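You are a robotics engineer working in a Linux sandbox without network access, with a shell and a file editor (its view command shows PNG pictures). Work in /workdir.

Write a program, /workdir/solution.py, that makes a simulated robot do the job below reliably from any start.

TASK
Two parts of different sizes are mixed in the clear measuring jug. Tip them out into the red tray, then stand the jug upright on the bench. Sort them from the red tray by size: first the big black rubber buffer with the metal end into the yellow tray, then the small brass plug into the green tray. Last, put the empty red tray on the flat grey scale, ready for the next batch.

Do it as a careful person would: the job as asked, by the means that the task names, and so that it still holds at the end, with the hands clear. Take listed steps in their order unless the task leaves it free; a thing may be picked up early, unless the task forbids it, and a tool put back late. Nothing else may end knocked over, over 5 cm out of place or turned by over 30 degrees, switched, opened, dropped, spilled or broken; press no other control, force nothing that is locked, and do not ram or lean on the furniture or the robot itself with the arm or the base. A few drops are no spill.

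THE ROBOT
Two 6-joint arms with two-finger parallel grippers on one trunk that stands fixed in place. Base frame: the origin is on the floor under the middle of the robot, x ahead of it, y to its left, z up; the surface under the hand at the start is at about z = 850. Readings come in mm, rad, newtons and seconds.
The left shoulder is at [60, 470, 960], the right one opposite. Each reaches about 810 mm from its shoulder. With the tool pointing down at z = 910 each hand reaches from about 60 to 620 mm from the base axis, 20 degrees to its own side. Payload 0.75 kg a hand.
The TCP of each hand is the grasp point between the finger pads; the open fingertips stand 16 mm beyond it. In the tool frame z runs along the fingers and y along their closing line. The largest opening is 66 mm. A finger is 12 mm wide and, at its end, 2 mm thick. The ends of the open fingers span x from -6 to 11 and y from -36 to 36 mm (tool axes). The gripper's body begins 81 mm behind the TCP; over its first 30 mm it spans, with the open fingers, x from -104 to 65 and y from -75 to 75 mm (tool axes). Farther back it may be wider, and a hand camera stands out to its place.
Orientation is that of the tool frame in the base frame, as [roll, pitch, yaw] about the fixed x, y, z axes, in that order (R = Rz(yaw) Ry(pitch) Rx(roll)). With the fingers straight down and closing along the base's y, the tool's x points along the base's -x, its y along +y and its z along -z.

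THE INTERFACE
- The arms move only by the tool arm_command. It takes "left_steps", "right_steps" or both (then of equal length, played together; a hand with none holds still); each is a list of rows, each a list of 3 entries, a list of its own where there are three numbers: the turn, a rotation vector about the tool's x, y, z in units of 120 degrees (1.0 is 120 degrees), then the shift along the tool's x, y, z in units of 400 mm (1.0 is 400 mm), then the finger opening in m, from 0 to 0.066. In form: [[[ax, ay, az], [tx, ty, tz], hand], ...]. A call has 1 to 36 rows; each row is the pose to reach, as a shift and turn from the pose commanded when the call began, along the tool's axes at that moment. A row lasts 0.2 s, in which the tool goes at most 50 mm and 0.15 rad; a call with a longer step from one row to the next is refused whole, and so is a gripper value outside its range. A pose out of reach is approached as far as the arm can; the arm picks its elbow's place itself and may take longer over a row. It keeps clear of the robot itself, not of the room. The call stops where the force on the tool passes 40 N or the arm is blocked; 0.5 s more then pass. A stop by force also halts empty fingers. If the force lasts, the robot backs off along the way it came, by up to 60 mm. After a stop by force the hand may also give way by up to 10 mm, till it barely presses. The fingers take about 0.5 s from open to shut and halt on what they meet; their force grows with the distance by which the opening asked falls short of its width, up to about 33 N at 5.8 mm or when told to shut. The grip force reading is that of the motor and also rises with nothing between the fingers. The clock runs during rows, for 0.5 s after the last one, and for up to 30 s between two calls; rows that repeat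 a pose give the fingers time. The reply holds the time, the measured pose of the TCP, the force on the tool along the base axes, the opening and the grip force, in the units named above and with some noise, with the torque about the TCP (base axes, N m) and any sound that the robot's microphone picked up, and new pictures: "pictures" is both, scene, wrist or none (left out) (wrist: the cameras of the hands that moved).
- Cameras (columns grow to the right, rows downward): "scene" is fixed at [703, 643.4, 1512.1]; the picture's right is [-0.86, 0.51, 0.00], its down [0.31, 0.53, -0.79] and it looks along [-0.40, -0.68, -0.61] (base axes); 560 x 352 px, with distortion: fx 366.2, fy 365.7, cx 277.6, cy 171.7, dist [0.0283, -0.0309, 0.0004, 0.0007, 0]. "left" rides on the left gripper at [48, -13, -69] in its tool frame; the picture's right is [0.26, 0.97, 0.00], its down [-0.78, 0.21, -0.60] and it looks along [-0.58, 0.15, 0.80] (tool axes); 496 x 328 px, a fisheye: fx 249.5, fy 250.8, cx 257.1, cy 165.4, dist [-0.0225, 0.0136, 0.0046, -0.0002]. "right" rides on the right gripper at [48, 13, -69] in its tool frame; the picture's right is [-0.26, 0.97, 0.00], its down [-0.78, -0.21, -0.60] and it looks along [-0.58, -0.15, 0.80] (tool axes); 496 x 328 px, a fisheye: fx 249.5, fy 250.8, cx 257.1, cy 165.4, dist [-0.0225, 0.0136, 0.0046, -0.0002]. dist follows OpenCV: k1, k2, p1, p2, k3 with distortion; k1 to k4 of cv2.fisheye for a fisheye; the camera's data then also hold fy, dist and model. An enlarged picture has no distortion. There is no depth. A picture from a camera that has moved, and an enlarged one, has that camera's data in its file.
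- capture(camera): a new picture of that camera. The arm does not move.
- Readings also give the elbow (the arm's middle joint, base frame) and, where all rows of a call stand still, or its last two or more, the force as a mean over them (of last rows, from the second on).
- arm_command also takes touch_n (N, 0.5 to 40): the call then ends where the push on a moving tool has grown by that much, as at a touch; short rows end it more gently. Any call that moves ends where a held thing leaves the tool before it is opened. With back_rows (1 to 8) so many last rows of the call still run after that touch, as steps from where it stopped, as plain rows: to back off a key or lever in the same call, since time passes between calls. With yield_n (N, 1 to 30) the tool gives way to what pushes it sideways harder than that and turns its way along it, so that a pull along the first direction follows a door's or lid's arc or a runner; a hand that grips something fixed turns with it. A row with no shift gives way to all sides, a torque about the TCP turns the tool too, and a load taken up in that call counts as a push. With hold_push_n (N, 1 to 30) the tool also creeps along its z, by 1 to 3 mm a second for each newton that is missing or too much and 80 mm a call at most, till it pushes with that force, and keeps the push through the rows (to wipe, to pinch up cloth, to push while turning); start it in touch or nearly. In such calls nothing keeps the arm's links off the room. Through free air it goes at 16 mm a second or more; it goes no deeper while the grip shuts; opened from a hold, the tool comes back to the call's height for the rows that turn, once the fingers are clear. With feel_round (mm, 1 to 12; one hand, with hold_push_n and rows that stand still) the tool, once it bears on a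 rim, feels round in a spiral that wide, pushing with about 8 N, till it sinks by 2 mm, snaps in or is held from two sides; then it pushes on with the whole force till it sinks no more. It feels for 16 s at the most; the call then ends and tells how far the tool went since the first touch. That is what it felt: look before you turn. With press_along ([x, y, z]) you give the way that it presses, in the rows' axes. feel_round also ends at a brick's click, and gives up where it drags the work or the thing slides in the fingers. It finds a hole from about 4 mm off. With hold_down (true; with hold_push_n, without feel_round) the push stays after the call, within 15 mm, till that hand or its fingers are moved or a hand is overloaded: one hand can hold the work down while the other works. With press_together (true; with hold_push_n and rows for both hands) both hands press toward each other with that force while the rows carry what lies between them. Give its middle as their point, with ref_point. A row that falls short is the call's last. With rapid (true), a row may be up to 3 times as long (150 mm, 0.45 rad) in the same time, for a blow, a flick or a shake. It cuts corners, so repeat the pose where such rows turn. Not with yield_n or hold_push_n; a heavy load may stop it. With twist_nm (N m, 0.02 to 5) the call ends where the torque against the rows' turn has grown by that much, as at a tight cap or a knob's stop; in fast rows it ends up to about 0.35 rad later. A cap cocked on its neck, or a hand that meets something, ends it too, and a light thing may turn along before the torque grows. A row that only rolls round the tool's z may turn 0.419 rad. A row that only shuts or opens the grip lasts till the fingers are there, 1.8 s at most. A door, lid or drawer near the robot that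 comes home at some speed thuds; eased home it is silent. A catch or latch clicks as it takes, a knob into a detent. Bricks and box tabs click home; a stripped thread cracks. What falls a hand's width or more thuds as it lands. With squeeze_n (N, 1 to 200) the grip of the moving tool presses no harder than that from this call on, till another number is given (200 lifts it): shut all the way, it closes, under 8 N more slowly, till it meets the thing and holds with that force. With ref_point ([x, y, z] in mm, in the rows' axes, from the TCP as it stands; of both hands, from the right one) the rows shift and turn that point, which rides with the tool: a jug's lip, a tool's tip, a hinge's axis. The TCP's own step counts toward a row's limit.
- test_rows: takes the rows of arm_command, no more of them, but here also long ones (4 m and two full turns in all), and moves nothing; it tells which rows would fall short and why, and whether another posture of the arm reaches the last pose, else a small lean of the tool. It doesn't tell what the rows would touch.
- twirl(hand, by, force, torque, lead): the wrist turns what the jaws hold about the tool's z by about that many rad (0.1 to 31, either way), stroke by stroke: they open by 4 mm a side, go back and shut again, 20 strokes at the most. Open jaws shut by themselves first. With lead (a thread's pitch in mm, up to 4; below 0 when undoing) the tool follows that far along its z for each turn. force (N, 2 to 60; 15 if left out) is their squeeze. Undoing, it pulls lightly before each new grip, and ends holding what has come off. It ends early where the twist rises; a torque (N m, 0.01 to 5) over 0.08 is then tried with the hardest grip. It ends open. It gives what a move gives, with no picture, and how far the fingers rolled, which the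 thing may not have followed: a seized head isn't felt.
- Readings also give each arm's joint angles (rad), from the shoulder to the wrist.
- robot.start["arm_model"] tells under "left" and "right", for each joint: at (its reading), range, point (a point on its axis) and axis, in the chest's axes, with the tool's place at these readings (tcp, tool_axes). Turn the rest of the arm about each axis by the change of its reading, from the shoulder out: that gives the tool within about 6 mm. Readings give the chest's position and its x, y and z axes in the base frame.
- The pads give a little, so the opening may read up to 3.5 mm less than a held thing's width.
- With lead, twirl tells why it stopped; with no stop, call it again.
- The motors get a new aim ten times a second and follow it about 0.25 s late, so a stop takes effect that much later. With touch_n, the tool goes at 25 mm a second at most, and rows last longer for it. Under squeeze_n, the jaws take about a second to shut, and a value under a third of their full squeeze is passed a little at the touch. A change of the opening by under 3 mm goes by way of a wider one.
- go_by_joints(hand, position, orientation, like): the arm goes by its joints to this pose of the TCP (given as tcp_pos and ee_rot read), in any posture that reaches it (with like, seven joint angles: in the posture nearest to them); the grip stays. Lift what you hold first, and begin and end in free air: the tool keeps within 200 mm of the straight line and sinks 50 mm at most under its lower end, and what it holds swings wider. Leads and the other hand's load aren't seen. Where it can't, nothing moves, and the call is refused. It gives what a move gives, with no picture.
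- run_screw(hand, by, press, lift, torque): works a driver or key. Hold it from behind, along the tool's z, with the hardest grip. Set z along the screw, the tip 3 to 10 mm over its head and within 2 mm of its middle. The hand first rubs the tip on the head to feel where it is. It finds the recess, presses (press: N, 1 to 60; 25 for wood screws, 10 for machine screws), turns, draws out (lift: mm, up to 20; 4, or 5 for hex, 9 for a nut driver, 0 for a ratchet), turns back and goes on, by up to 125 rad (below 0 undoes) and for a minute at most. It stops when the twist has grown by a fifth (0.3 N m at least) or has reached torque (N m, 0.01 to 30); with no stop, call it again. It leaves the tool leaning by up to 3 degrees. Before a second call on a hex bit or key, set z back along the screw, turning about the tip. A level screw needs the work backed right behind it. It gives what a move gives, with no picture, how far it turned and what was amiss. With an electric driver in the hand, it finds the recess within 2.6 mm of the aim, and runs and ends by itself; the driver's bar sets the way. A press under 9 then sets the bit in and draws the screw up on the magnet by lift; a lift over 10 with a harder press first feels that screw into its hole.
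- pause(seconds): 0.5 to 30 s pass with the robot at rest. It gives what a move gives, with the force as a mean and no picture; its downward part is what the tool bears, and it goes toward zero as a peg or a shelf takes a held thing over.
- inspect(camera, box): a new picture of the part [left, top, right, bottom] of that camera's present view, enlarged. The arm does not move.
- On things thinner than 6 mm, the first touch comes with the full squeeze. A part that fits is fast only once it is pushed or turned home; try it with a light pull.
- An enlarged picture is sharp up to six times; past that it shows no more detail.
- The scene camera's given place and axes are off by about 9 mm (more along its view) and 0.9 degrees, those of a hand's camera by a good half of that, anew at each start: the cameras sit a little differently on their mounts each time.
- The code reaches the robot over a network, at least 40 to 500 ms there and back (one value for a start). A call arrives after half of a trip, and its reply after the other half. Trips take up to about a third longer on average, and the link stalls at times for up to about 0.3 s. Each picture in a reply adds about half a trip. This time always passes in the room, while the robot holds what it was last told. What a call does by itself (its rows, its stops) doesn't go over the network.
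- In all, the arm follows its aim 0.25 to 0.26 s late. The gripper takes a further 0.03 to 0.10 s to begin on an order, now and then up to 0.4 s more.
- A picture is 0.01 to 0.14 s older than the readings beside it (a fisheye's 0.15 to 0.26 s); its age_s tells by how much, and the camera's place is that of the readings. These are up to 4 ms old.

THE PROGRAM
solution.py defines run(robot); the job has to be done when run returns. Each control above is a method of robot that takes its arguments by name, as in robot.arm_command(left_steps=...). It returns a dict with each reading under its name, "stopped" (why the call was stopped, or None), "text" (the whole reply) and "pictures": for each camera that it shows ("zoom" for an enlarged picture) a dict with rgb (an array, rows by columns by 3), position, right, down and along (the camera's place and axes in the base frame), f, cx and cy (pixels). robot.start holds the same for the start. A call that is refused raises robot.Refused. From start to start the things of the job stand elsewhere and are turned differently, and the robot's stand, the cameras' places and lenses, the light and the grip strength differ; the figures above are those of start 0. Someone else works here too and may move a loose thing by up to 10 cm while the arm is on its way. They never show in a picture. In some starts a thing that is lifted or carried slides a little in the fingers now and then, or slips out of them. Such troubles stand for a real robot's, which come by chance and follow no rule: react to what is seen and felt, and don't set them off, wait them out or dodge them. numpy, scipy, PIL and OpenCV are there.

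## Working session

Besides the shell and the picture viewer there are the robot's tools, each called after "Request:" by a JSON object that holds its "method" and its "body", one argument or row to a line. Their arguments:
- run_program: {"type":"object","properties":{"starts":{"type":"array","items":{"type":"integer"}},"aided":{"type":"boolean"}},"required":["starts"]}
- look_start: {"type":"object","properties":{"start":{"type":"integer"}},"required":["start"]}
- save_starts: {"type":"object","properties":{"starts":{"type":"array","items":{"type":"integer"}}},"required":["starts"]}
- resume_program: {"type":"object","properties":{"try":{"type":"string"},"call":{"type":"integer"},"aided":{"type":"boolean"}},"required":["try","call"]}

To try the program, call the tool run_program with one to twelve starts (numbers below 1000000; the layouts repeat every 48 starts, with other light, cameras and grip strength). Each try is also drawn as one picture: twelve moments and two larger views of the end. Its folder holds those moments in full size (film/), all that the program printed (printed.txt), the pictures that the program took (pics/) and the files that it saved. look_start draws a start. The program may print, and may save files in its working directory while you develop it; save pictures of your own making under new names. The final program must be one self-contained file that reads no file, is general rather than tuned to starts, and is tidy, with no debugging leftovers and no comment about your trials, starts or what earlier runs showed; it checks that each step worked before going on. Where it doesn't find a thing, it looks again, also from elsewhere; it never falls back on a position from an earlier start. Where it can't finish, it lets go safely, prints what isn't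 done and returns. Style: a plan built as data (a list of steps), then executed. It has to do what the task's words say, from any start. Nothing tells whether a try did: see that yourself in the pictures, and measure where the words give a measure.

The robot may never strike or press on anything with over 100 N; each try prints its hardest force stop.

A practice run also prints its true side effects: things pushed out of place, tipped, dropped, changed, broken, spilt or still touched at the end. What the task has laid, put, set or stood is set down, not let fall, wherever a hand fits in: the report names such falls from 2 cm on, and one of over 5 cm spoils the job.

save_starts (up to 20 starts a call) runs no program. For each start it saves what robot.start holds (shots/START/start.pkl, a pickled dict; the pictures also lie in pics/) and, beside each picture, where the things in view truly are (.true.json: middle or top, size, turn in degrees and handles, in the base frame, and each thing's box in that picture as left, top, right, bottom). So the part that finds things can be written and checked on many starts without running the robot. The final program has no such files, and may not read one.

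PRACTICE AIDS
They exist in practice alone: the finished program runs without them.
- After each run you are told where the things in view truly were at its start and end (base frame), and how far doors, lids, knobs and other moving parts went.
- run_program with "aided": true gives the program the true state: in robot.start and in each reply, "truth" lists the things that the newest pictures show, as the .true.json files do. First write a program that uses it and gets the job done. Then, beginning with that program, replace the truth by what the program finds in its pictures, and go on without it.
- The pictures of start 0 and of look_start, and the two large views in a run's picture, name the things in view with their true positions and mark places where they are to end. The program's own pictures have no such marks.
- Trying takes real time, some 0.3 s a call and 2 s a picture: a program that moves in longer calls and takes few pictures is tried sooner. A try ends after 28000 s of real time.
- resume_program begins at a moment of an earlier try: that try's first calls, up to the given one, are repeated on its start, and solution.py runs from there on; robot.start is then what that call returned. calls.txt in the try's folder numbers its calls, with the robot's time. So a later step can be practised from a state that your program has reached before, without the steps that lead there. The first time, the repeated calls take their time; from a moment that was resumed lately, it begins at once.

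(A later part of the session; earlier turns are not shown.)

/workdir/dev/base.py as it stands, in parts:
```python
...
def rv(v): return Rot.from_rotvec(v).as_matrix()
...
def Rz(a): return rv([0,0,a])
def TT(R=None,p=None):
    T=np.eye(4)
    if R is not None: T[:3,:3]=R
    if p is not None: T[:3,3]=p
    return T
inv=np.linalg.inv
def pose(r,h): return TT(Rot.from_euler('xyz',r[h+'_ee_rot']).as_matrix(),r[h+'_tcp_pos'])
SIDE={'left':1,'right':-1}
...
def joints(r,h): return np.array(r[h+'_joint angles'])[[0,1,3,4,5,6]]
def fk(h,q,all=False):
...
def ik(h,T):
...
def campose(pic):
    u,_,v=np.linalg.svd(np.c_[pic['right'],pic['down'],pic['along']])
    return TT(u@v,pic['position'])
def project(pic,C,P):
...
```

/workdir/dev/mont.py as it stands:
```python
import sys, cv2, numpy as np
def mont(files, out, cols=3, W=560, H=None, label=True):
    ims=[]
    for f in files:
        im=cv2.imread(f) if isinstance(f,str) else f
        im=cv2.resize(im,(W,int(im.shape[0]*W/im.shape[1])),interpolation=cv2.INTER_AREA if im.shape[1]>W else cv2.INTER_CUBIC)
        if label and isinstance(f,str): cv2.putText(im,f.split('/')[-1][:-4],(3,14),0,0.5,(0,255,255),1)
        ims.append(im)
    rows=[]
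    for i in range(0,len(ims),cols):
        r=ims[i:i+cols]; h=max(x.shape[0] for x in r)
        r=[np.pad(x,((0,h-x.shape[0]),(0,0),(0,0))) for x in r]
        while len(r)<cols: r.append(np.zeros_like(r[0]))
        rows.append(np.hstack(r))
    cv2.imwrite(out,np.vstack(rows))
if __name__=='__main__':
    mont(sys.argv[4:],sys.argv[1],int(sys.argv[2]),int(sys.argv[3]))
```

Request:
{"method": "run_program", "body": {
  "starts": [15,3],
  "aided": true
}}

```text
start 15: the program ran to its end; ended at 105 s after 41 calls; force stops 0; side effects: none; picture: runs/005_start15/film.png
truly, at the start (base frame, mm): measuring jug middle [361.0, 235.0, 922.0], turned -90.0 degrees; parts tray middle [387.0, -9.0, 867.0], turned -86.0 degrees; packing top top [600.0, 95.0, 850.0], turned -90.0 degrees; rubber buffer middle [361.0, 230.0, 879.0], turned -90.0 degrees; parts tray middle [555.0, 155.0, 867.0], turned 85.0 degrees; brass plug middle [361.0, 270.0, 869.0], turned -90.0 degrees; parts tray middle [551.0, -33.0, 867.0], turned -1.0 degrees; flat scale pan top [419.0, -200.0, 868.0], turned -90.0 degrees; flat scale middle [401.0, -200.0, 859.0], turned -90.0 degrees; flat scale tare button middle [315.0, -255.0, 869.0], slid to -0.0 (shut 0.0, open 2.0)
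truly, at the end (base frame, mm): measuring jug middle [361.0, 235.0, 922.0], turned -90.0 degrees; parts tray middle [387.0, -9.0, 867.0], turned -86.0 degrees; packing top top [600.0, 95.0, 850.0], turned -90.0 degrees; rubber buffer middle [361.0, 230.0, 879.0], turned -90.0 degrees; parts tray middle [555.0, 155.0, 867.0], turned 85.0 degrees; brass plug middle [361.0, 270.0, 869.0], turned -90.0 degrees; parts tray middle [551.0, -33.0, 867.0], turned -1.0 degrees; flat scale pan top [419.0, -200.0, 868.0], turned -90.0 degrees; emergency stop button middle [490.0, -475.0, 920.0], slid to 0.0 (shut 0.0, open 8.0); reset button middle [490.0, -543.0, 901.0], slid to -0.0 (shut 0.0, open 4.0); stop button middle [490.0, -611.0, 901.0], slid to -0.0 (shut 0.0, open 4.0); flat scale middle [401.0, -200.0, 859.0], turned -90.0 degrees; main switch middle [560.0, -475.0, 908.0], turned to 90.0 degrees (shut 0.0, open 90.0); flat scale tare button middle [315.0, -255.0, 869.0], slid to -0.0 (shut 0.0, open 2.0); roller direction switch middle [560.0, -543.0, 907.0], turned to 90.0 degrees (shut 0.0, open 90.0); start button middle [490.0, -679.0, 901.0], slid to -0.0 (shut 0.0, open 4.0)
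truly, parts that move: flat scale tare button slides from 0 (shut) to 2 (open) mm: -0 at the start, -0 to -0 on the way, -0 at the end; emergency stop button slides from 0 (shut) to 8 (open) mm: 0 at the start, 0 to 0 on the way, 0 at the end; main switch turns from 0 (shut) to 90 (open) degrees: 90 at the start, 90 to 90 on the way, 90 at the end; roller direction switch turns from 0 (shut) to 90 (open) degrees: 90 at the start, 90 to 90 on the way, 90 at the end; start button slides from 0 (shut) to 4 (open) mm: -0 at the start, -0 to -0 on the way, -0 at the end; clamp switch turns from 0 (shut) to 90 (open) degrees: 0 at the start, 0 to 0 on the way, 0 at the end; speed dial turns from 0 (shut) to 90 (open) degrees: 45 at the start, 45 to 45 on the way, 45 at the end; reset button slides from 0 (shut) to 4 (open) mm: -0 at the start, -0 to -0 on the way, -0 at the end
1061.] err [-2.  -0.4  2. ] [ 0.1 -0.2  0.4] F [-12.8, 10.6, -5.7] 25.3
left [ 381.   41. 1078.] err [  3.9  -1.9 -15.3] [ 1.1  1.1 -0.2] F [17.5, -22.5, 9.5] 28.5
left [ 320.   23. 1025.] err [1.6 1.  1.7] [-0.3  0.  -0.1] F [-13.0, 24.6, -10.9] 30.9
left [ 401.  125. 1054.] err [  0.8  -3.1 -11.7] [0.1 1.5 0.1] F [14.5, -17.2, 7.7] 32.7
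left [ 495.   13. 1025.] err [0.4 2.3 0.8] [-0.2  0.1  0. ] F [-16.0, 19.1, -6.2] 36.1
left [ 379.  130. 1028.] err [ 2.6 -0.8 -9.9] [ 0.4  1.4 -0.7] F [13.6, -13.5, 4.2] 40.0
left [ 490.   46. 1030.] err [-1.6  0.   2.3] [0.1 0.1 0.1] F [-23.0, 22.8, -11.3] 42.8
left [ 320.  122. 1048.] err [ 2.8 -0.9 -7.4] [-0.1  1.2 -0.4] F [11.5, -14.1, 5.3] 45.4
left [ 341.  120. 1021.] err [-2.1  1.4  2.1] [ 0.  -0.2 -0. ] F [-11.1, 14.0, -7.9] 48.4
left [ 350.   33. 1042.] err [-0.9  3.6  1.6] [ 0.1  0.4 -0. ] F [-9.5, 14.0, -5.1] 53.5
left [ 331.   -4. 1017.] err [1.4 2.1 1.8] [-0.2 -0.   0.3] F [-12.2, 21.5, -8.7] 57.8
left [ 369.  -19. 1017.] err [-2.4  1.1  1.6] [-0.1  0.4  0.2] F [-15.0, 23.2, -9.0] 60.6
left [ 420.  106. 1032.] err [-1.1 -1.3  1.9] [-0.5 -0.2 -0. ] F [-10.0, 8.5, -4.6] 62.6
left [3.340e+02 1.000e+00 1.034e+03] err [  1.6  -1.8 -15.4] [-0.8  1.7  0.2] F [14.0, -21.2, 5.5] 65.5
left [ 321.  115. 1054.] err [ -0.6  -2.1 -15.3] [-1.9  0.7  0.5] F [-1.1, 0.4, -9.3] 68.3
left [ 372.   36. 1049.] err [-0.4  3.3  2.2] [-0.2  0.3 -0.3] F [-15.7, 22.2, -10.1] 70.9
left [ 315.   54. 1013.] err [1.3 0.2 3.9] [ 0.3 -0.3 -0. ] F [-6.9, 12.1, -3.6] 73.5
left [ 514.   77. 1019.] err [-1.9  0.2  0.8] [ 0.4  0.1 -0.4] F [-23.1, 19.8, -9.2] 77.7
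left [ 346.   52. 1024.] err [  2.9  -3.  -15.3] [-0.1  1.3  0.2] F [17.8, -23.5, 5.2] 80.1
left [ 372.  112. 1046.] err [  1.2  -3.7 -12.3] [-1.3  0.8  0.5] F [16.7, -20.2, 7.4] 83.0
left [ 399.   62. 1024.] err [0.6 1.4 1.9] [-0.2  0.1 -0.5] F [-18.4, 23.2, -11.5] 85.9
left [ 393.  118. 1067.] err [  0.8  -2.8 -11.2] [-1.3  1.3  0.4] F [14.1, -15.9, 6.5] 88.9
left [ 424.   54. 1037.] err [-1.3  4.4  1.1] [-0.2  0.4 -0.6] F [-12.2, 15.3, -5.4] 91.1
left [ 378.   91. 1043.] err [-0.1  1.4  3. ] [ 0.  -0.4 -0. ] F [-14.2, 18.5, -10.9] 93.1
left [ 355.  128. 1061.] err [ 0.5 -2.5 -9. ] [-1.1  0.5  0.2] F [12.2, -15.0, 6.6] 95.5
left [ 372.    8. 1043.] err [0.2 1.9 2.3] [-0.2 -0.1 -0.3] F [-14.5, 20.7, -10.4] 99.6
left [ 336.   37. 1050.] err [0.3 0.9 2.7] [-0.3 -0.  -0.6] F [-5.4, 10.3, -3.5] 101.4
left [ 343.  112. 1021.] err [-0.8 -2.  -9.2] [-0.6  1.   0.3] F [11.5, -15.3, 4.0] 104.6

start 3: the program ran to its end; ended at 122 s after 41 calls; force stops 0; side effects: none; picture: runs/005_start3/film.png
truly, at the start (base frame, mm): measuring jug middle [320.0, 194.0, 922.0], turned -90.0 degrees; parts tray middle [350.0, -27.0, 867.0], turned 56.0 degrees; packing top top [600.0, 95.0, 850.0], turned -90.0 degrees; rubber buffer middle [320.0, 189.0, 879.0], turned -90.0 degrees; parts tray middle [510.0, 173.0, 867.0], turned -18.0 degrees; brass plug middle [320.0, 229.0, 869.0], turned -90.0 degrees; parts tray middle [556.0, -21.0, 867.0], turned -106.0 degrees; flat scale pan top [378.0, -241.0, 868.0], turned -90.0 degrees; flat scale middle [360.0, -241.0, 859.0], turned -90.0 degrees; flat scale tare button middle [274.0, -296.0, 869.0], slid to -0.0 (shut 0.0, open 2.0)
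truly, at the end (base frame, mm): measuring jug middle [320.0, 194.0, 922.0], turned -90.0 degrees; parts tray middle [350.0, -27.0, 867.0], turned 56.0 degrees; packing top top [600.0, 95.0, 850.0], turned -90.0 degrees; parts tray middle [510.0, 173.0, 867.0], turned -18.0 degrees; brass plug middle [320.0, 229.0, 869.0], turned -90.0 degrees; parts tray middle [556.0, -21.0, 867.0], turned -106.0 degrees; flat scale pan top [378.0, -241.0, 868.0], turned -90.0 degrees; emergency stop button middle [490.0, -475.0, 920.0], slid to 0.0 (shut 0.0, open 8.0); reset button middle [490.0, -543.0, 901.0], slid to -0.0 (shut 0.0, open 4.0); flat scale tare button middle [274.0, -296.0, 869.0], slid to -0.0 (shut 0.0, open 2.0); stop button middle [490.0, -611.0, 901.0], slid to -0.0 (shut 0.0, open 4.0); main switch middle [560.0, -475.0, 908.0], turned to 90.0 degrees (shut 0.0, open 90.0); roller direction switch middle [560.0, -543.0, 907.0], turned to 90.0 degrees (shut 0.0, open 90.0); flat scale middle [360.0, -241.0, 859.0], turned -90.0 degrees; mode switch middle [560.0, -611.0, 907.0], turned to 0.0 degrees (shut 0.0, open 90.0); clamp switch middle [560.0, -679.0, 907.0], turned to 0.0 degrees (shut 0.0, open 90.0)
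truly, parts that move: flat scale tare button slides from 0 (shut) to 2 (open) mm: -0 at the start, -0 to -0 on the way, -0 at the end; emergency stop button slides from 0 (shut) to 8 (open) mm: 0 at the start, 0 to 0 on the way, 0 at the end; reset button slides from 0 (shut) to 4 (open) mm: -0 at the start, -0 to -0 on the way, -0 at the end; stop button slides from 0 (shut) to 4 (open) mm: -0 at the start, -0 to -0 on the way, -0 at the end; main switch turns from 0 (shut) to 90 (open) degrees: 90 at the start, 90 to 90 on the way, 90 at the end; roller direction switch turns from 0 (shut) to 90 (open) degrees: 90 at the start, 90 to 90 on the way, 90 at the end; start button slides from 0 (shut) to 4 (open) mm: -0 at the start, -0 to -0 on the way, -0 at the end; print button slides from 0 (shut) to 4 (open) mm: -0 at the start, -0 to -0 on the way, -0 at the end
r [-0.3  3.3  1.2] [-0.2  0.2 -0.2] F [-10.8, 21.6, -8.7] 31.9
left [ 452.   96. 1061.] err [-1.1  0.9  1.7] [ 0.2 -0.1  0.2] F [-24.4, 23.2, -15.1] 34.7
left [ 381.   41. 1078.] err [  3.2  -2.2 -16.4] [ 1.2  1.4 -0.3] F [17.9, -23.5, 10.2] 38.2
left [ 320.   23. 1025.] err [0.5 1.1 2.2] [-0.2 -0.3  0.3] F [-15.9, 27.6, -12.3] 41.0
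left [ 401.  125. 1054.] err [  2.   -2.8 -12.1] [ 0.2  1.5 -0. ] F [15.8, -17.3, 6.1] 43.3
left [ 495.   13. 1025.] err [-0.2  1.8  1.5] [-0.2  0.1  0.1] F [-17.9, 19.2, -5.6] 47.2
left [ 379.  130. 1028.] err [  2.6  -1.7 -10.5] [ 0.3  1.3 -0.3] F [14.1, -15.0, 4.6] 51.5
left [ 490.   46. 1030.] err [-1.7  0.5  2. ] [0.3 0.1 0.4] F [-23.9, 24.1, -12.6] 54.7
left [ 320.  122. 1048.] err [ 1.8 -2.6 -8.6] [-0.1  1.3 -0.5] F [12.6, -15.8, 5.1] 57.8
left [ 350.   33. 1042.] err [-0.9  2.9  1.3] [ 0.1  0.1 -0.3] F [-10.1, 16.3, -6.4] 61.5
left [ 331.   -4. 1017.] err [0.5 2.2 2.1] [-0.1 -0.2  0.3] F [-9.4, 18.6, -6.1] 66.7
left [ 369.  -19. 1017.] err [-2.   1.2  1.4] [ 0.1  0.4 -0.1] F [-12.9, 20.0, -6.5] 70.0
left [ 321.  115. 1054.] err [  1.5  -4.6 -11.9] [-1.1  0.5  0.3] F [14.3, -21.2, 7.1] 74.3
left [ 372.   36. 1049.] err [-0.6  2.1  1.9] [-0.2  0.1 -0.4] F [-10.7, 15.6, -6.2] 77.3
left [ 450.  123. 1042.] err [  1.4  -3.  -13.1] [-1.3  0.6  0.1] F [18.4, -16.5, 6.5] 81.0
left [ 315.   54. 1013.] err [0.2 2.  2.4] [ 0.1 -0.2 -0.4] F [-13.5, 22.7, -9.8] 83.5
left [ 514.   77. 1019.] err [-2.2 -0.4  1.8] [ 0.1 -0.1 -0. ] F [-12.2, 9.8, -2.8] 88.2
left [ 346.   52. 1024.] err [  1.4  -1.4 -15. ] [-0.2  1.8  0.2] F [5.3, -6.1, -2.3] 91.0
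left [ 399.   62. 1024.] err [-2.6  1.6  1.4] [ 0.1  0.3 -0. ] F [-14.5, 15.8, -5.4] 92.9
left [ 393.  118. 1067.] err [  1.7  -2.9 -10.7] [-0.9  1.1  0.3] F [13.4, -14.6, 6.3] 96.9
left [ 424.   54. 1037.] err [-1.8  1.9  1.4] [-0.   0.1  0.1] F [-8.6, 10.2, -1.0] 99.5
left [ 378.   91. 1043.] err [-0.5  1.2  2. ] [ 0.  -0.2  0.1] F [-15.1, 18.7, -11.3] 102.0
left [ 355.  128. 1061.] err [ 0.9 -3.4 -9.5] [-1.2  0.3  0.4] F [12.4, -15.7, 6.4] 104.9
left [ 372.    8. 1043.] err [-0.   1.9  1.3] [-0.3 -0.2 -0.3] F [-14.1, 21.1, -8.9] 109.4
left [ 336.   37. 1050.] err [1.  0.9 2.7] [-0.2 -0.2 -0.6] F [-10.5, 16.6, -8.1] 111.7
left [ 343.  112. 1021.] err [ 1.  -2.3 -9.9] [-0.7  1.1  0.2] F [12.3, -15.9, 3.6] 115.3
left [ 487.    3. 1030.] err [-2.4 -1.   1.7] [-0.   0.2  0.1] F [-24.8, 25.9, -12.1] 118.0
left [ 486.  122. 1063.] err [  2.9  -6.  -16.1] [ 0.9  1.1 -0.3] F [23.4, -20.1, 8.5] 121.5
```

```bash
cd /workdir; P=runs/005_start15/pics; ls $P | grep zoom.png; Q=runs/005_start3/pics; python dev/mont.py dev/m.png 3 560 $(ls $P/*zoom.png | head -3) $(ls $Q/*zoom.png | head -3); python - <<'E'
import pickle
L=pickle.load(open('/workdir/runs/005_start15/log.pkl','rb'))
print(L[1]['truth'][:2]); print(L[10]['truth'][:2]); print({k:v for k,v in L[10]['pictures']['zoom'].items() if k!='rgb'}); print(L[10].keys())
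E
```

```text
014_zoom.png
028_zoom.png
043_zoom.png
056_zoom.png
[{'name': 'measuring jug', 'centre': [361.0, 235.0, 922.0], 'size': [173.0, 120.0, 145.0], 'yaw': -90.0, 'tilt': 0, 'foot_top_z': [850.0, 995.0], 'handles': [[361.0, 155.0, 930.0]]}, {'name': 'parts tray', 'centre': [387.0, -9.0, 867.0], 'size': [170.0, 120.0, 35.0], 'yaw': -86.0, 'tilt': 0, 'foot_top_z': [850.0, 885.0]}]
[{'name': 'measuring jug', 'centre': [361.0, 235.0, 922.0], 'size': [173.0, 120.0, 145.0], 'yaw': -90.0, 'tilt': 0, 'foot_top_z': [850.0, 995.0], 'handles': [[361.0, 155.0, 930.0]]}, {'name': 'parts tray', 'centre': [387.0, -9.0, 867.0], 'size': [170.0, 120.0, 35.0], 'yaw': -86.0, 'tilt': 0, 'foot_top_z': [850.0, 885.0]}]
{'position': array([ 398.5,  118.4, 1126.5]), 'right': array([ 0.3574,  0.9328, -0.0473]), 'down': array([ 0.694 , -0.2313,  0.6818]), 'along': array([ 0.625 , -0.2765, -0.73  ]), 'f': 390.1, 'cx': 265.7, 'cy': 407.4, 'age_s': 0.224}
dict_keys(['stopped', 'text', '1.56 times; it has an f, cx and cy of its own', 'truth', 'pictures'])
```

View /workdir/dev/m.png

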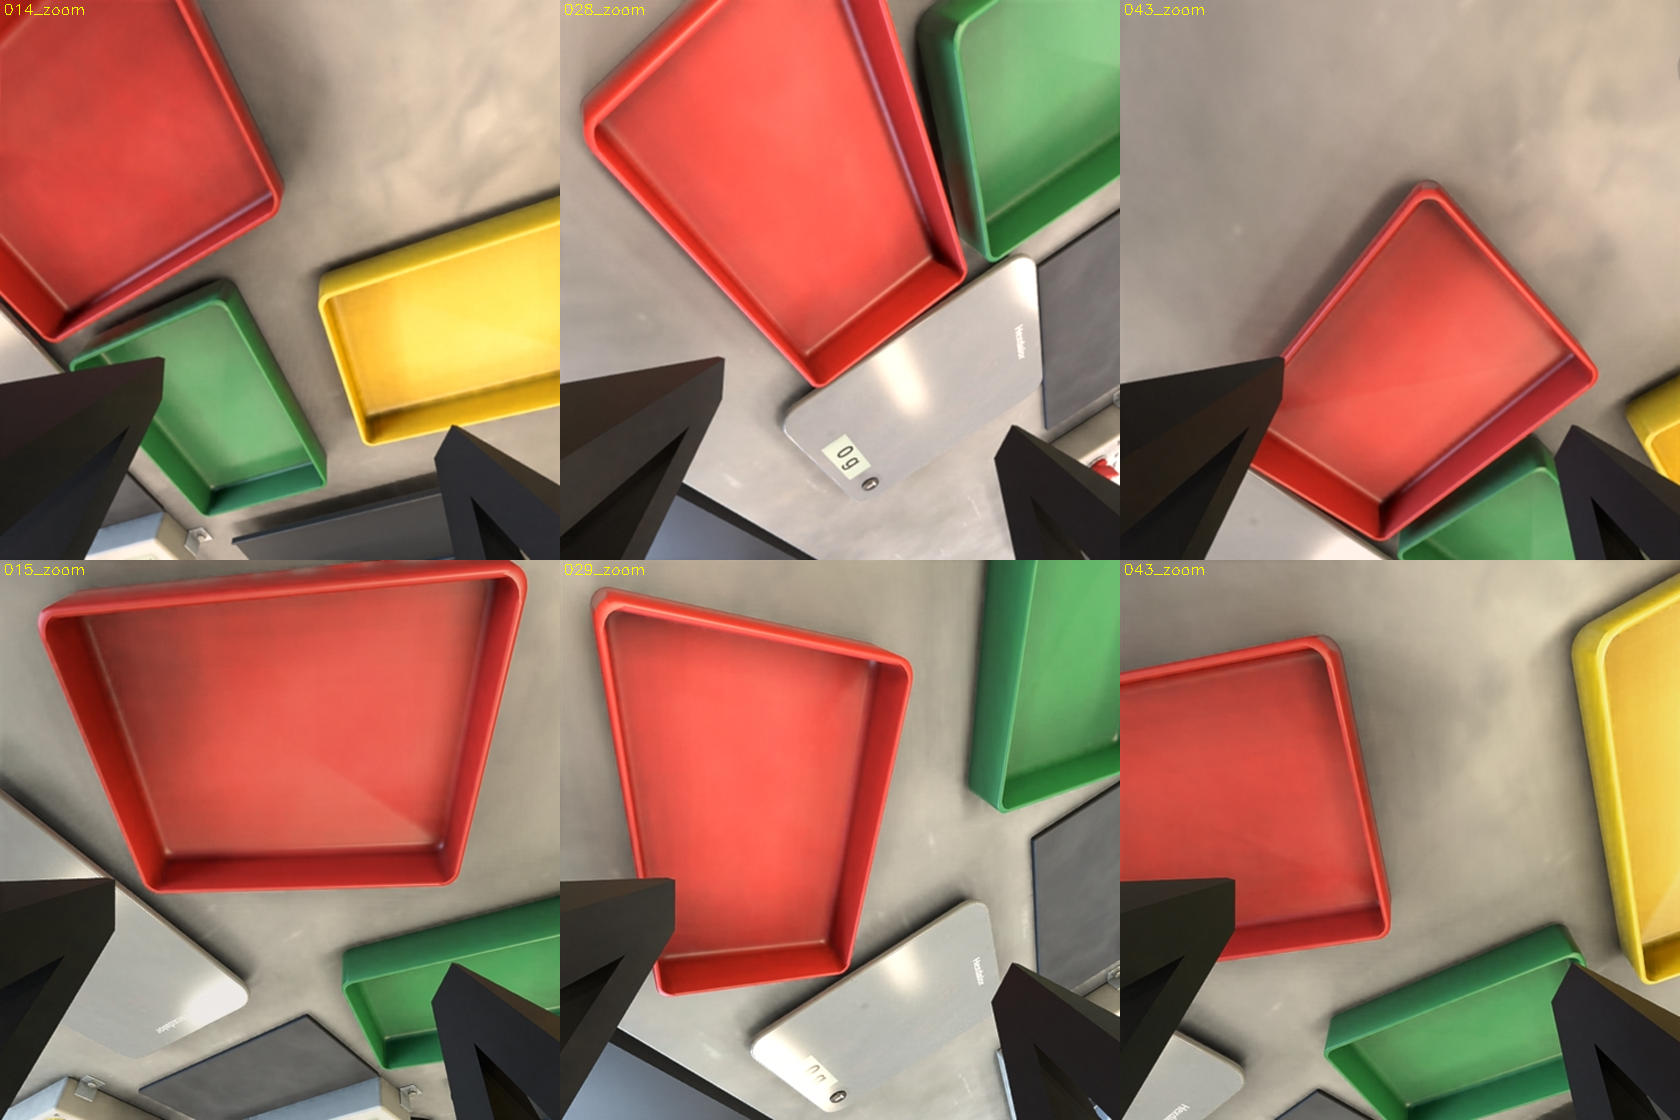

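```bash
cd /workdir/dev; cat > tfit.py <<'E'
from base import *
from scipy.optimize import least_squares
from scipy.ndimage import map_coordinates
np.set_printoptions(precision=2,suppress=True,linewidth=170)
def feats(rgb):
    f=rgb.astype(np.float32); s=f.sum(2)+1
    m=(s>200)&(s<700)&((f.max(2)-f.min(2))/s<0.12)
    w=np.median(f[m],0); f=f*(w.mean()/w)
    R,G,B=f[...,0],f[...,1],f[...,2]; s=R+G+B+40
    lin={'red':R-(G+B)/2,'green':G-(R+B)/2,'yellow':(R+G)/2-B}
    msk={'red':(R-np.maximum(G,B))/s>0.13,'green':(G-np.maximum(R,B))/s>0.06,'yellow':((np.minimum(R,G)-B)/s>0.12)&(G>0.6*R)&(R>0.9*G)}
    return lin,msk
def tray_edges(t,eye,size=(85,60,35,0),step=8):
    a,b,H,H0=size; Rm=Rz(t[2]); c=np.array([t[0],t[1],850.]); P=[];D=[];N=[]
    for n,d,off,half in (((1,0),(0,1),a,60),((-1,0),(0,1),a,60),((0,1),(1,0),b,85),((0,-1),(1,0),b,85)):
        n=Rm@[*n,0]; d=Rm@[*d,0]
        z=H0 if (eye-c)@n>off else H
        for u in np.linspace(-half+12,half-12,int(2*half/step)):
            P.append(c+n*off+d*u+[0,0,z]); D.append(d); N.append(n)
    return np.array(P),np.array(D),np.array(N)
def find_edges(pic,C,lin,msk,dark,P,D,N,rng):
    u=project(pic,C,P); t=project(pic,C,P+D)-u; t/=np.linalg.norm(t,axis=1,keepdims=True)+1e-9
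    n=np.c_[t[:,1],-t[:,0]]; n*=np.sign(((project(pic,C,P+N)-u)*n).sum(1))[:,None]
    s=np.arange(-rng-4,rng+4.01,0.5); g=u[:,None]+s[None,:,None]*n[:,None]
    co=[g[...,1],g[...,0]]
    v=map_coordinates(lin,co,order=1,cval=np.nan); m=map_coordinates(msk,co,order=1); dk=map_coordinates(dark,co,order=1,cval=1)
    k=6
    gr=v[:,k-1:-k-1]-v[:,k+1:v.shape[1]-k+1]; ok=(m[:,:-2*k]>0.5)&(m[:,2*k:]<0.5)&(dk[:,2*k:]<0.3)
    gr=np.nan_to_num(gr); sc=np.where(ok,gr,0); i=sc.argmax(1); r=np.arange(len(P))
    good=(sc[r,i]>3)&(i>0)&(i<gr.shape[1]-1); i=np.clip(i,1,gr.shape[1]-2)
    a,b,c=gr[r,i-1],gr[r,i],gr[r,i+1]
    off=s[k:-k][i]+0.5*np.clip(0.5*(a-c)/np.minimum(a-2*b+c,-1e-6),-1,1)
    return good,u+off[:,None]*n,n
def delta(x): return TT(rv(x[3:6]),x[:3])
def fit_cam(pic,trays,C0=None,sp=15,sr=0.1):
    lin,msk=feats(pic['rgb']); C0=campose(pic) if C0 is None else C0
    lin={k:cv2.GaussianBlur(v,(0,0),0.7) for k,v in lin.items()}; msk={k:v.astype(np.float32) for k,v in msk.items()}
    dark=(pic['rgb'].max(2)<60).astype(np.float32)
    x=np.zeros(6)
    for rng,fs in ((35,6),(20,3),(8,1),(4,0.5),(3,0.4)):
        C=C0@delta(x); obs=[]
        for k,t in trays.items():
            P,D,N=tray_edges(t,C[:3,3]); g,u,n=find_edges(pic,C,lin[k],msk[k],dark,P,D,N,rng)
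            obs.append((k,np.where(g)[0],P[g],u[g],n[g]))
        P=np.vstack([o[2] for o in obs]);u=np.vstack([o[3] for o in obs]);n=np.vstack([o[4] for o in obs])
        def f(x):
            r=((project(pic,C0@delta(x),P)-u)*n).sum(1)/fs
            return np.r_[np.sign(r)*np.sqrt(np.log1p(r*r)),x[:3]/sp,x[3:]/sr]
        s=least_squares(f,x,x_scale=[1,1,1,.004,.004,.004]); x=s.x
    r=((project(pic,C0@delta(x),P)-u)*n).sum(1)
    return C0@delta(x),r,obs,np.sqrt(np.diag(inv(s.jac.T@s.jac)))
def true_trays(truth):
    T=[t for t in truth if t['name']=='parts tray']; T.sort(key=lambda t:t['centre'][0]+0.0)
    T=[(t['centre'][0],t['centre'][1],np.radians(t['yaw'])) for t in T]
    red=min(T,key=lambda t:t[0]+0.5*t[1]); T.remove(red); T.sort(key=lambda t:t[1])
    return dict(red=red,green=T[0],yellow=T[1])
if __name__=='__main__':
    for run in ('005_start15','005_start3'):
        L=pickle.load(open(f'../runs/{run}/log.pkl','rb')); tr=true_trays(L[0]['truth']); out=[]
        for r in L:
            if 'left' not in r['pictures']: continue
            pic=r['pictures']['left']; C,res,obs,sd=fit_cam(pic,tr); C0=campose(pic)
            M=inv(pose(r,'left'))@C0
            D=inv(pose(r,'left'))@C@inv(M)
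            print(joints(r,'left'),'tcp(tool)',D[:3,3].round(1),np.degrees(Rot.from_matrix(D[:3,:3]).as_rotvec()).round(1),len(res),np.median(abs(res)).round(2),sd[:3].max().round(1))
            out.append((r,C,obs))
        pickle.dump((tr,out),open(f'{run}.fit','wb'))
E
python tfit.py | awk 'NR<=20 || (NR>37 && NR<=52)'
```

```text
[ 0.86  0.08  1.24 -0.    1.84  0.86] tcp(tool) [17.6 10.2  8. ] [ 2.7 -2.5  3.3] 133 0.39 1.7
[0.76 0.21 1.48 0.   0.97 0.53] tcp(tool) [ 6.7 -5.9 -5.3] [-0.1 -0.8  2.5] 128 0.51 0.7
[0.82 0.38 1.13 0.   1.4  1.32] tcp(tool) [ 7.1 -3.5 -5.2] [ 0.4 -0.   3.1] 139 0.24 0.5
[0.75 0.48 1.05 0.   1.24 0.87] tcp(tool) [ 9.  -2.7 -5.1] [ 0.5 -0.9  3.1] 106 0.18 0.8
[0.95 0.06 1.55 0.   1.13 0.08] tcp(tool) [10.9  0.5 -6.2] [ 0.8 -1.7  3. ] 181 0.42 0.7
[ 1.01  0.56  0.71 -0.01  1.72 -0.25] tcp(tool) [-0.8 -6.  -5.4] [-0.6  0.3  2.2] 138 0.31 0.7
[ 1.03  0.17  1.39 -0.01  1.22 -1.07] tcp(tool) [ 3.3 -2.5 -3.3] [-1.1 -0.8  3.1] 85 0.12 2.3
[ 0.98  0.24  1.38 -0.    1.39  0.51] tcp(tool) [11.3 -1.4 -0.4] [ 0.7 -1.8  3. ] 133 0.39 1.3
[ 1.04  0.46  1.01 -0.01  1.38  0.13] tcp(tool) [ 7.7 -8.4 -2.4] [-0.9 -1.7  2.5] 137 0.31 0.7
[0.76 0.69 0.52 0.   1.81 0.14] tcp(tool) [ 5.  -5.4 -4.4] [-0.4 -0.6  3.1] 170 0.28 0.6
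[ 0.93  0.42  1.01 -0.    1.37 -0.81] tcp(tool) [ 3.2 -3.6 -4.1] [-0.9 -0.8  3.1] 99 0.18 1.0
[ 1.04  0.65  0.72 -0.01  1.8  -0.02] tcp(tool) [ 6.1 -7.5 -0.7] [-0.7 -1.6  2.6] 139 0.31 0.7
[ 0.8   0.25  1.33 -0.    1.27 -0.06] tcp(tool) [ 4.6 -9.8 -3.7] [-1.3 -1.   2.3] 145 0.3 0.7
[0.81 0.79 0.53 0.   1.39 1.35] tcp(tool) [ 6.4 -3.4 -4.4] [0.5 0.  3.1] 132 0.25 0.7
[ 0.81  0.13  1.59  0.    1.04 -0.29] tcp(tool) [  8.4 -10.7   1.1] [-2.4 -1.7  3.1] 166 0.49 0.6
[0.78 0.7  0.65 0.   1.43 0.69] tcp(tool) [10.9 -7.  -3.4] [-0.4 -1.7  3.4] 122 0.21 0.7
[ 0.93  0.04  1.63 -0.    1.13 -0.08] tcp(tool) [12.1 -9.8  4.2] [-1.9 -2.4  3.3] 167 0.47 0.8
[ 0.9   0.16  1.5  -0.    1.27  1.  ] tcp(tool) [ 6.1  2.2 -5.2] [1.4 0.2 2.9] 157 0.47 0.9
[ 0.99  0.25  1.38 -0.01  1.05 -1.27] tcp(tool) [-1.1  0.8 -4.3] [-0.4  0.7  3.2] 69 0.15 2.5
[ 1.05  0.49  1.03 -0.    1.36  0.66] tcp(tool) [ 6.4 -5.5 -3.6] [ 0.4 -0.5  2.9] 153 0.29 0.4
[0.86 0.05 1.19 0.   1.91 0.86] tcp(tool) [ 3.6 17.1 13.6] [-0.5 -3.  -0.3] 149 0.34 1.6
[0.76 0.21 1.48 0.   0.97 0.53] tcp(tool) [-1.2  1.4  4.6] [-3.  -0.6  1.8] 122 0.35 0.6
[0.82 0.38 1.13 0.   1.4  1.32] tcp(tool) [ 1.9  7.9 11.2] [-0.9 -4.   1.2] 128 0.51 1.0
[0.74 0.48 1.05 0.01 1.24 0.87] tcp(tool) [-9.5  1.8  7.9] [-2.7  0.1  0.6] 114 0.25 0.8
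[ 0.95  0.06  1.54 -0.    1.13  0.08] tcp(tool) [-4.8 -0.7  8.4] [-3.5  0.7  1.4] 191 0.45 0.7
[ 1.01  0.65  0.64 -0.    1.46 -1.29] tcp(tool) [-8.   7.1  9.2] [-0.3  3.5  0.8] 54 0.08 1.4
[ 1.01  0.6   0.69 -0.01  1.72 -0.26] tcp(tool) [-6.3  7.1  6.8] [-2.4  1.7  0.3] 162 0.35 0.5
[ 1.03  0.16  1.4  -0.01  1.21 -1.08] tcp(tool) [1.7 6.2 4.9] [-0.9  1.2  1.4] 103 0.31 1.3
[ 0.98  0.24  1.39 -0.    1.39  0.51] tcp(tool) [-4.3  7.7  7.4] [-2.4 -0.6  0.9] 170 0.45 0.4
[ 1.04  0.45  1.03 -0.    1.37  0.13] tcp(tool) [-1.1 10.5  7.7] [-1.5 -0.9  0.5] 131 0.32 0.4
[0.76 0.68 0.53 0.   1.81 0.14] tcp(tool) [-6.1  0.6  4.5] [-3.8  0.7 -0.4] 143 0.3 0.7
[ 0.93  0.42  1.01 -0.    1.38 -0.81] tcp(tool) [-4.6  4.5  8.3] [-2.   2.   0.6] 114 0.19 1.2
[ 1.04  0.64  0.73 -0.    1.79 -0.02] tcp(tool) [-4.2  6.9  4.2] [-2.2  0.8 -0.1] 175 0.35 0.4
[ 0.79  0.25  1.33  0.    1.27 -0.06] tcp(tool) [-0.6  2.1  5. ] [-3.3  0.5  0.7] 168 0.34 0.6
[0.81 0.79 0.52 0.   1.39 1.35] tcp(tool) [-4.8  5.5  5.1] [-1.1 -1.2  1. ] 120 0.4 0.9
```

```bash
cd /workdir/dev; cat > ba.py <<'E'
from tfit import *
from scipy.sparse import lil_matrix
for run in ('005_start15','005_start3'):
    tr,out=pickle.load(open(f'{run}.fit','rb')); names=list(tr)
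    def unpack(x):
        return x[:6],{k:np.array(tr[k])+x[6+3*i:9+3*i] for i,k in enumerate(names)},x[15:].reshape(-1,6)
    pre=[]
    for r,C,obs in out:
        L=[]
        for k,idx,P,u,n in obs:
            t=tr[k]; loc=(P-[t[0],t[1],850])@Rz(t[2]); L.append((k,loc,u,n))
        pre.append(L)
    def res(x,robust=True):
        g,T,c=unpack(x); R=[]
        for (r,C,obs),L,ci in zip(out,pre,c):
            pic=dict(r['pictures']['left']); pic['f']*=1+g[4]*.01; pic['fy']*=1+g[4]*.01
            Ps=[]
            for k,loc,u,n in L:
                l=loc.copy(); top=l[:,2]>10; ex=np.where(top,g[0],g[1])
                l[:,0]+=np.where(abs(l[:,0])>84,np.sign(l[:,0])*ex,0); l[:,1]+=np.where(abs(abs(l[:,1])-60)<1e-3,np.sign(l[:,1])*ex,0)
                l[:,2]+=np.where(top,g[2],0)
                Ps.append(l@Rz(T[k][2]).T+[T[k][0],T[k][1],850])
            u=np.vstack([l[2] for l in L]); n=np.vstack([l[3] for l in L])
            R.append(((project(pic,C@delta(ci),np.vstack(Ps))-u)*n).sum(1)/0.3)
        R=np.concatenate(R)
        if not robust: return R*0.3
        return np.r_[np.sign(R)*np.sqrt(np.log1p(R*R)),g/3,x[6:15]/np.tile([.1,.1,.002],3)]
    N=15+6*len(out); m=len(res(np.zeros(N))); S=lil_matrix((m,N)); S[:,:15]=1; a=0
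    for i,L in enumerate(pre):
        b=a+sum(len(l[1]) for l in L); S[a:b,15+6*i:21+6*i]=1; a=b
    s=least_squares(res,np.zeros(N),jac_sparsity=S,x_scale='jac',max_nfev=40)
    g,T,c=unpack(s.x); print(g,s.x[6:15],np.median(abs(res(s.x,False))))
    pickle.dump([(r,C@delta(ci),obs) for (r,C,obs),ci in zip(out,c)],open(f'{run}.ba','wb'))
E
time python ba.py
cat > ov.py <<'E'
from tfit import *
from mont import mont
tr,out=pickle.load(open('005_start15.fit','rb')); ims=[]
for r,C,obs in out[0:4]:
    pic=r['pictures']['left']; im=cv2.resize(pic['rgb'][:,:,::-1],None,fx=2,fy=2,interpolation=cv2.INTER_CUBIC)
    for k,idx,P,u,n in obs:
        for a,b in zip(u,project(pic,C,P)):
            cv2.circle(im,tuple((a*2+.5).round().astype(int).tolist()),1,(255,0,0),-1); cv2.circle(im,tuple((b*2+.5).round().astype(int).tolist()),1,(255,255,255),-1)
    ims.append(im)
mont(ims,'m.png',2,900)
E
python ov.py
```

```text
[-0.23 -1.08 -4.23  0.   -1.57  0.  ] [ 0.2   0.32 -0.01  0.24 -0.46  0.   -0.45  0.14 -0.  ] 0.16861309342938613
[-0.03 -1.06 -3.34  0.    0.37  0.  ] [ 0.09 -0.15 -0.01  0.02  0.01 -0.01 -0.11  0.14 -0.  ] 0.1186075718201652
real	0m44.773s
user	0m43.282s
sys	0m0.436s
```

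View /workdir/dev/m.png

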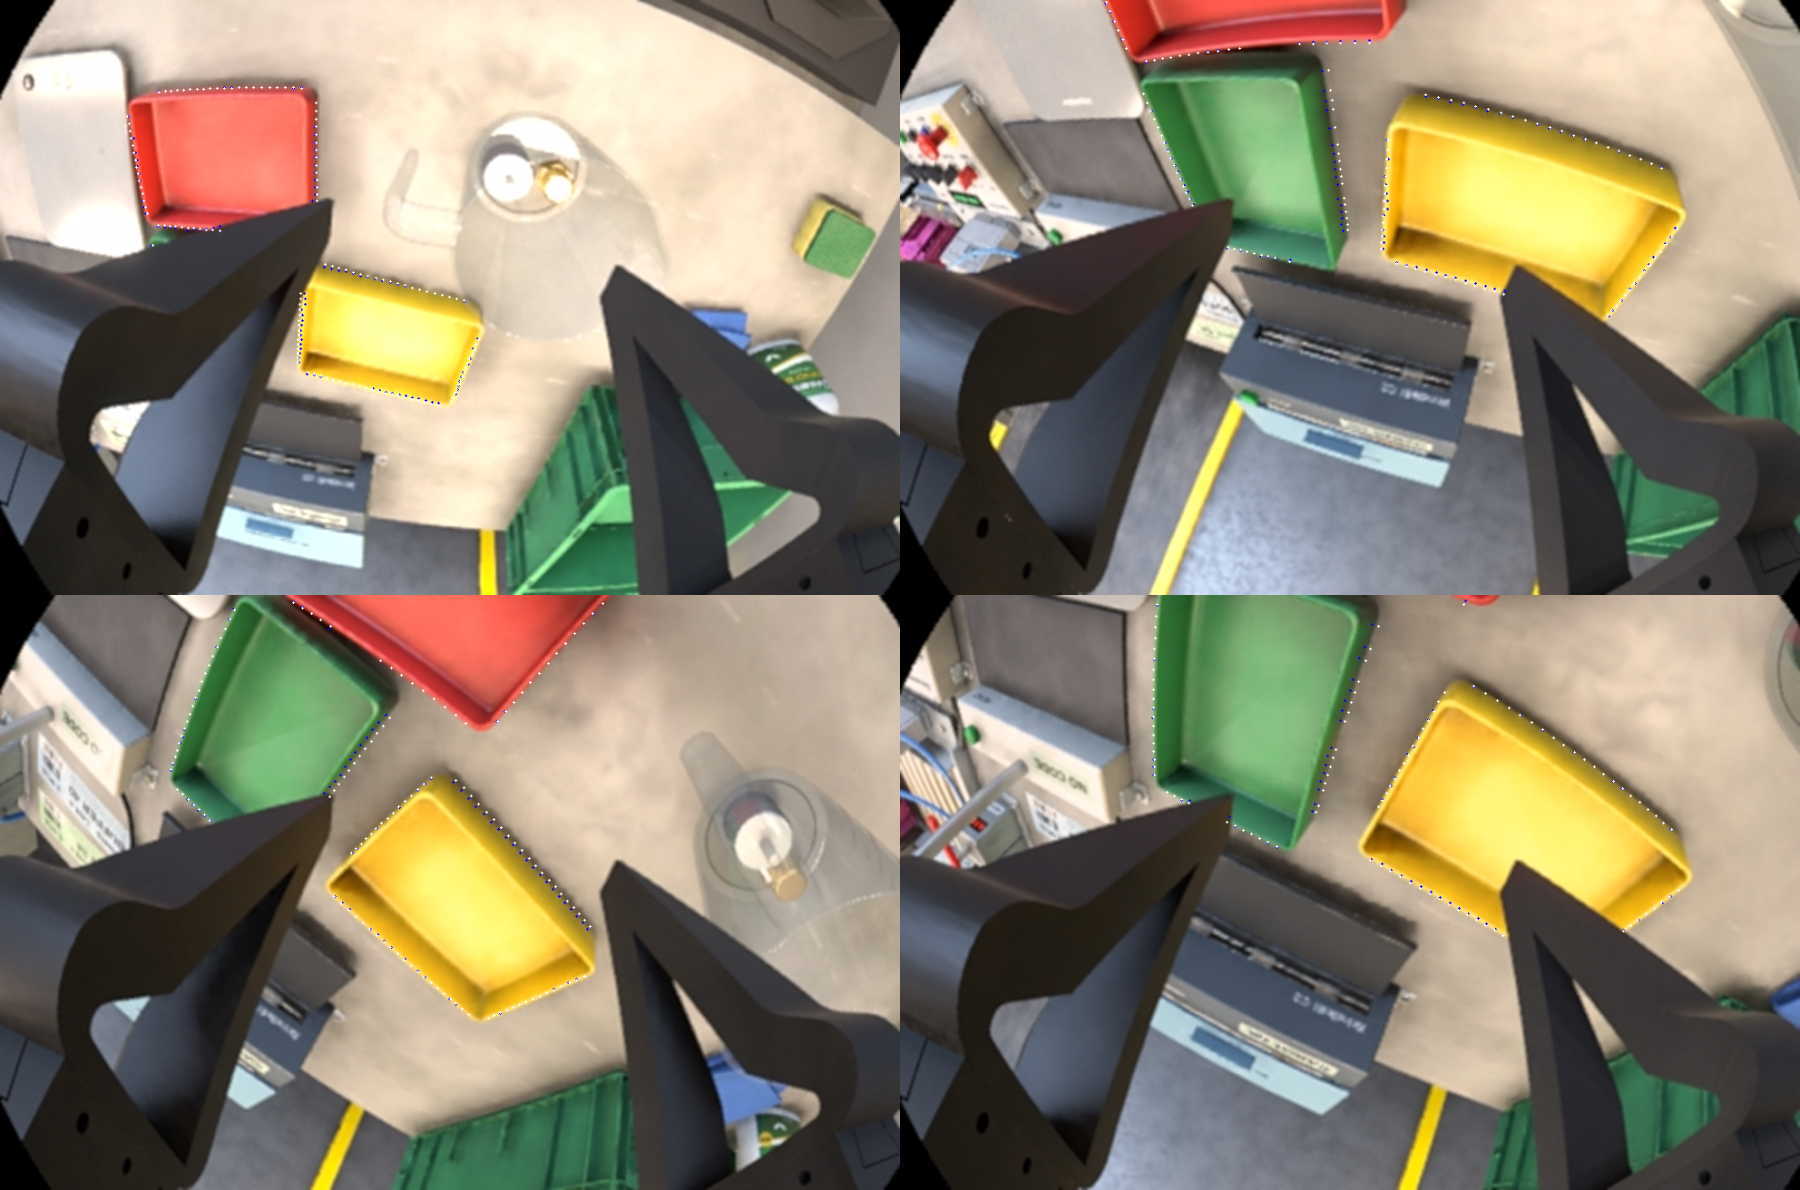

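```bash
cd /workdir/dev; cat > kin.py <<'E'
from tfit import *
def mount(h):
    s=SIDE[h]; u,_,v=np.linalg.svd(np.array([[0.2588*s,0.9659,0],[-0.776,0.208*s,-0.595],[-0.575,0.154*s,0.804]]).T)
    return TT(u@v,[48,-13*s,-70])
def grav(h,q):
    T,P,A=fk(h,q,True)
    ms=[((P[1]+P[2])/2,0.8,1),((P[2]+P[3])/2,0.6,2),(T[:3,3]-110*T[:3,2]-10*T[:3,0],0.9,5)]
    return np.array([sum(np.cross(c-P[j],[0,0,-9.81*m])@A[j] for c,m,l in ms if l>=j)/1000 for j in range(6)])
if __name__=='__main__':
  for run in ('005_start15','005_start3'):
    out=pickle.load(open(f'{run}.ba','rb'))
    Ms=[inv(pose(r,'left'))@campose(r['pictures']['left']) for r,C,o in out]; print(np.mean(Ms,0).round(4)[:3], np.std(Ms,0)[:3,3])
    M0=mount('left')
    Q=[min(ik('left',campose(r['pictures']['left'])@inv(M0)),key=lambda q:abs(q-joints(r,'left')).sum()) for r,C,o in out]
    G=[grav('left',q) for q in Q]
    dq=np.sign(np.diff(np.array([Q[0]]+Q),axis=0))
    for mode in (0,1,2):
      def res(x,raw=False):
        R=[]
        for (r,C,o),q,g,d in zip(out,Q,G,dq):
            qq=q+x[:6]+(mode>0)*x[12:18]*g+(mode>1)*x[18:24]*d
            D=inv(fk('left',qq)@M0@delta(x[6:12]))@C@TT(p=[0,0,200])
            R.append(np.r_[D[:3,3]-[0,0,200],np.degrees(Rot.from_matrix(D[:3,:3]).as_rotvec())])
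        R=np.array(R)
        if raw: return R
        return np.r_[(R/[1,1,2,.6,.6,.4]).ravel(),x[:6]/.05,x[6:9]/5,x[9:12]/.01,x[12:18]/.02,x[18:]/.02]
      s=least_squares(res,np.zeros(24),loss='soft_l1',x_scale='jac'); x=s.x
      print(mode,'off',np.degrees(x[:6]),'mount',x[6:9],np.degrees(x[9:12]),'comp',np.degrees(x[12:18]),'bl',np.degrees(x[18:]),'\n   rms',res(x,True).std(0),np.median(abs(res(x,True)),0))
E
python kin.py
```

```text
[[  0.26  -0.78  -0.58  47.38]
 [  0.97   0.21   0.15 -13.17]
 [ -0.    -0.6    0.8  -69.62]] [0.45 0.37 0.2 ]
0 off [-0.03 -0.37  0.74  0.25 -0.9  -3.21] mount [-0.67 -4.74  1.17] [-0.17 -0.04  0.09] comp [0. 0. 0. 0. 0. 0.] bl [0. 0. 0. 0. 0. 0.] 
   rms [1.02 0.84 1.41 0.41 0.25 0.18] [0.51 0.4  0.99 0.3  0.2  0.11]
1 off [-0.05 -1.12  2.83  0.28 -1.25 -3.24] mount [-0.95 -5.12  2.22] [-0.11  0.01  0.13] comp [ 0.    0.07 -0.49  0.03  1.07  0.28] bl [0. 0. 0. 0. 0. 0.] 
   rms [0.9  0.63 1.45 0.4  0.28 0.16] [0.51 0.44 1.02 0.3  0.22 0.11]
2 off [-0.06 -0.98  2.93  0.3  -1.27 -3.25] mount [-0.91 -5.03  1.83] [-0.11  0.02  0.14] comp [-0.    0.06 -0.53 -0.06  1.02  0.2 ] bl [ 0.02 -0.03 -0.04  0.01 -0.02  0.04] 
   rms [0.89 0.61 1.39 0.4  0.27 0.16] [0.55 0.43 1.   0.27 0.23 0.1 ]
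[[  0.26  -0.78  -0.58  47.42]
 [  0.97   0.21   0.15 -13.25]
 [  0.    -0.6    0.8  -69.57]] [0.48 0.45 0.21]
0 off [ 0.62  0.53 -0.09 -2.23 -0.03 -0.02] mount [2.1  1.75 7.38] [0.27 0.68 0.35] comp [0. 0. 0. 0. 0. 0.] bl [0. 0. 0. 0. 0. 0.] 
   rms [0.78 0.53 1.08 0.16 0.31 0.2 ] [0.21 0.35 0.5  0.09 0.08 0.08]
1 off [ 0.62  0.78 -1.14 -2.22  0.14 -0.02] mount [2.15 1.92 6.96] [0.24 0.66 0.34] comp [-0.   -0.02  0.25  0.06 -0.47 -0.33] bl [0. 0. 0. 0. 0. 0.] 
   rms [0.76 0.5  1.05 0.16 0.3  0.2 ] [0.24 0.32 0.46 0.11 0.07 0.07]
2 off [ 0.64  0.78 -1.03 -2.25  0.25  0.  ] mount [2.25 1.74 7.25] [0.22 0.64 0.33] comp [-0.   -0.02  0.2   0.15 -0.49 -0.21] bl [ 0.    0.02  0.02 -0.01 -0.04 -0.04] 
   rms [0.76 0.49 1.01 0.16 0.3  0.19] [0.29 0.33 0.46 0.1  0.09 0.07]
```

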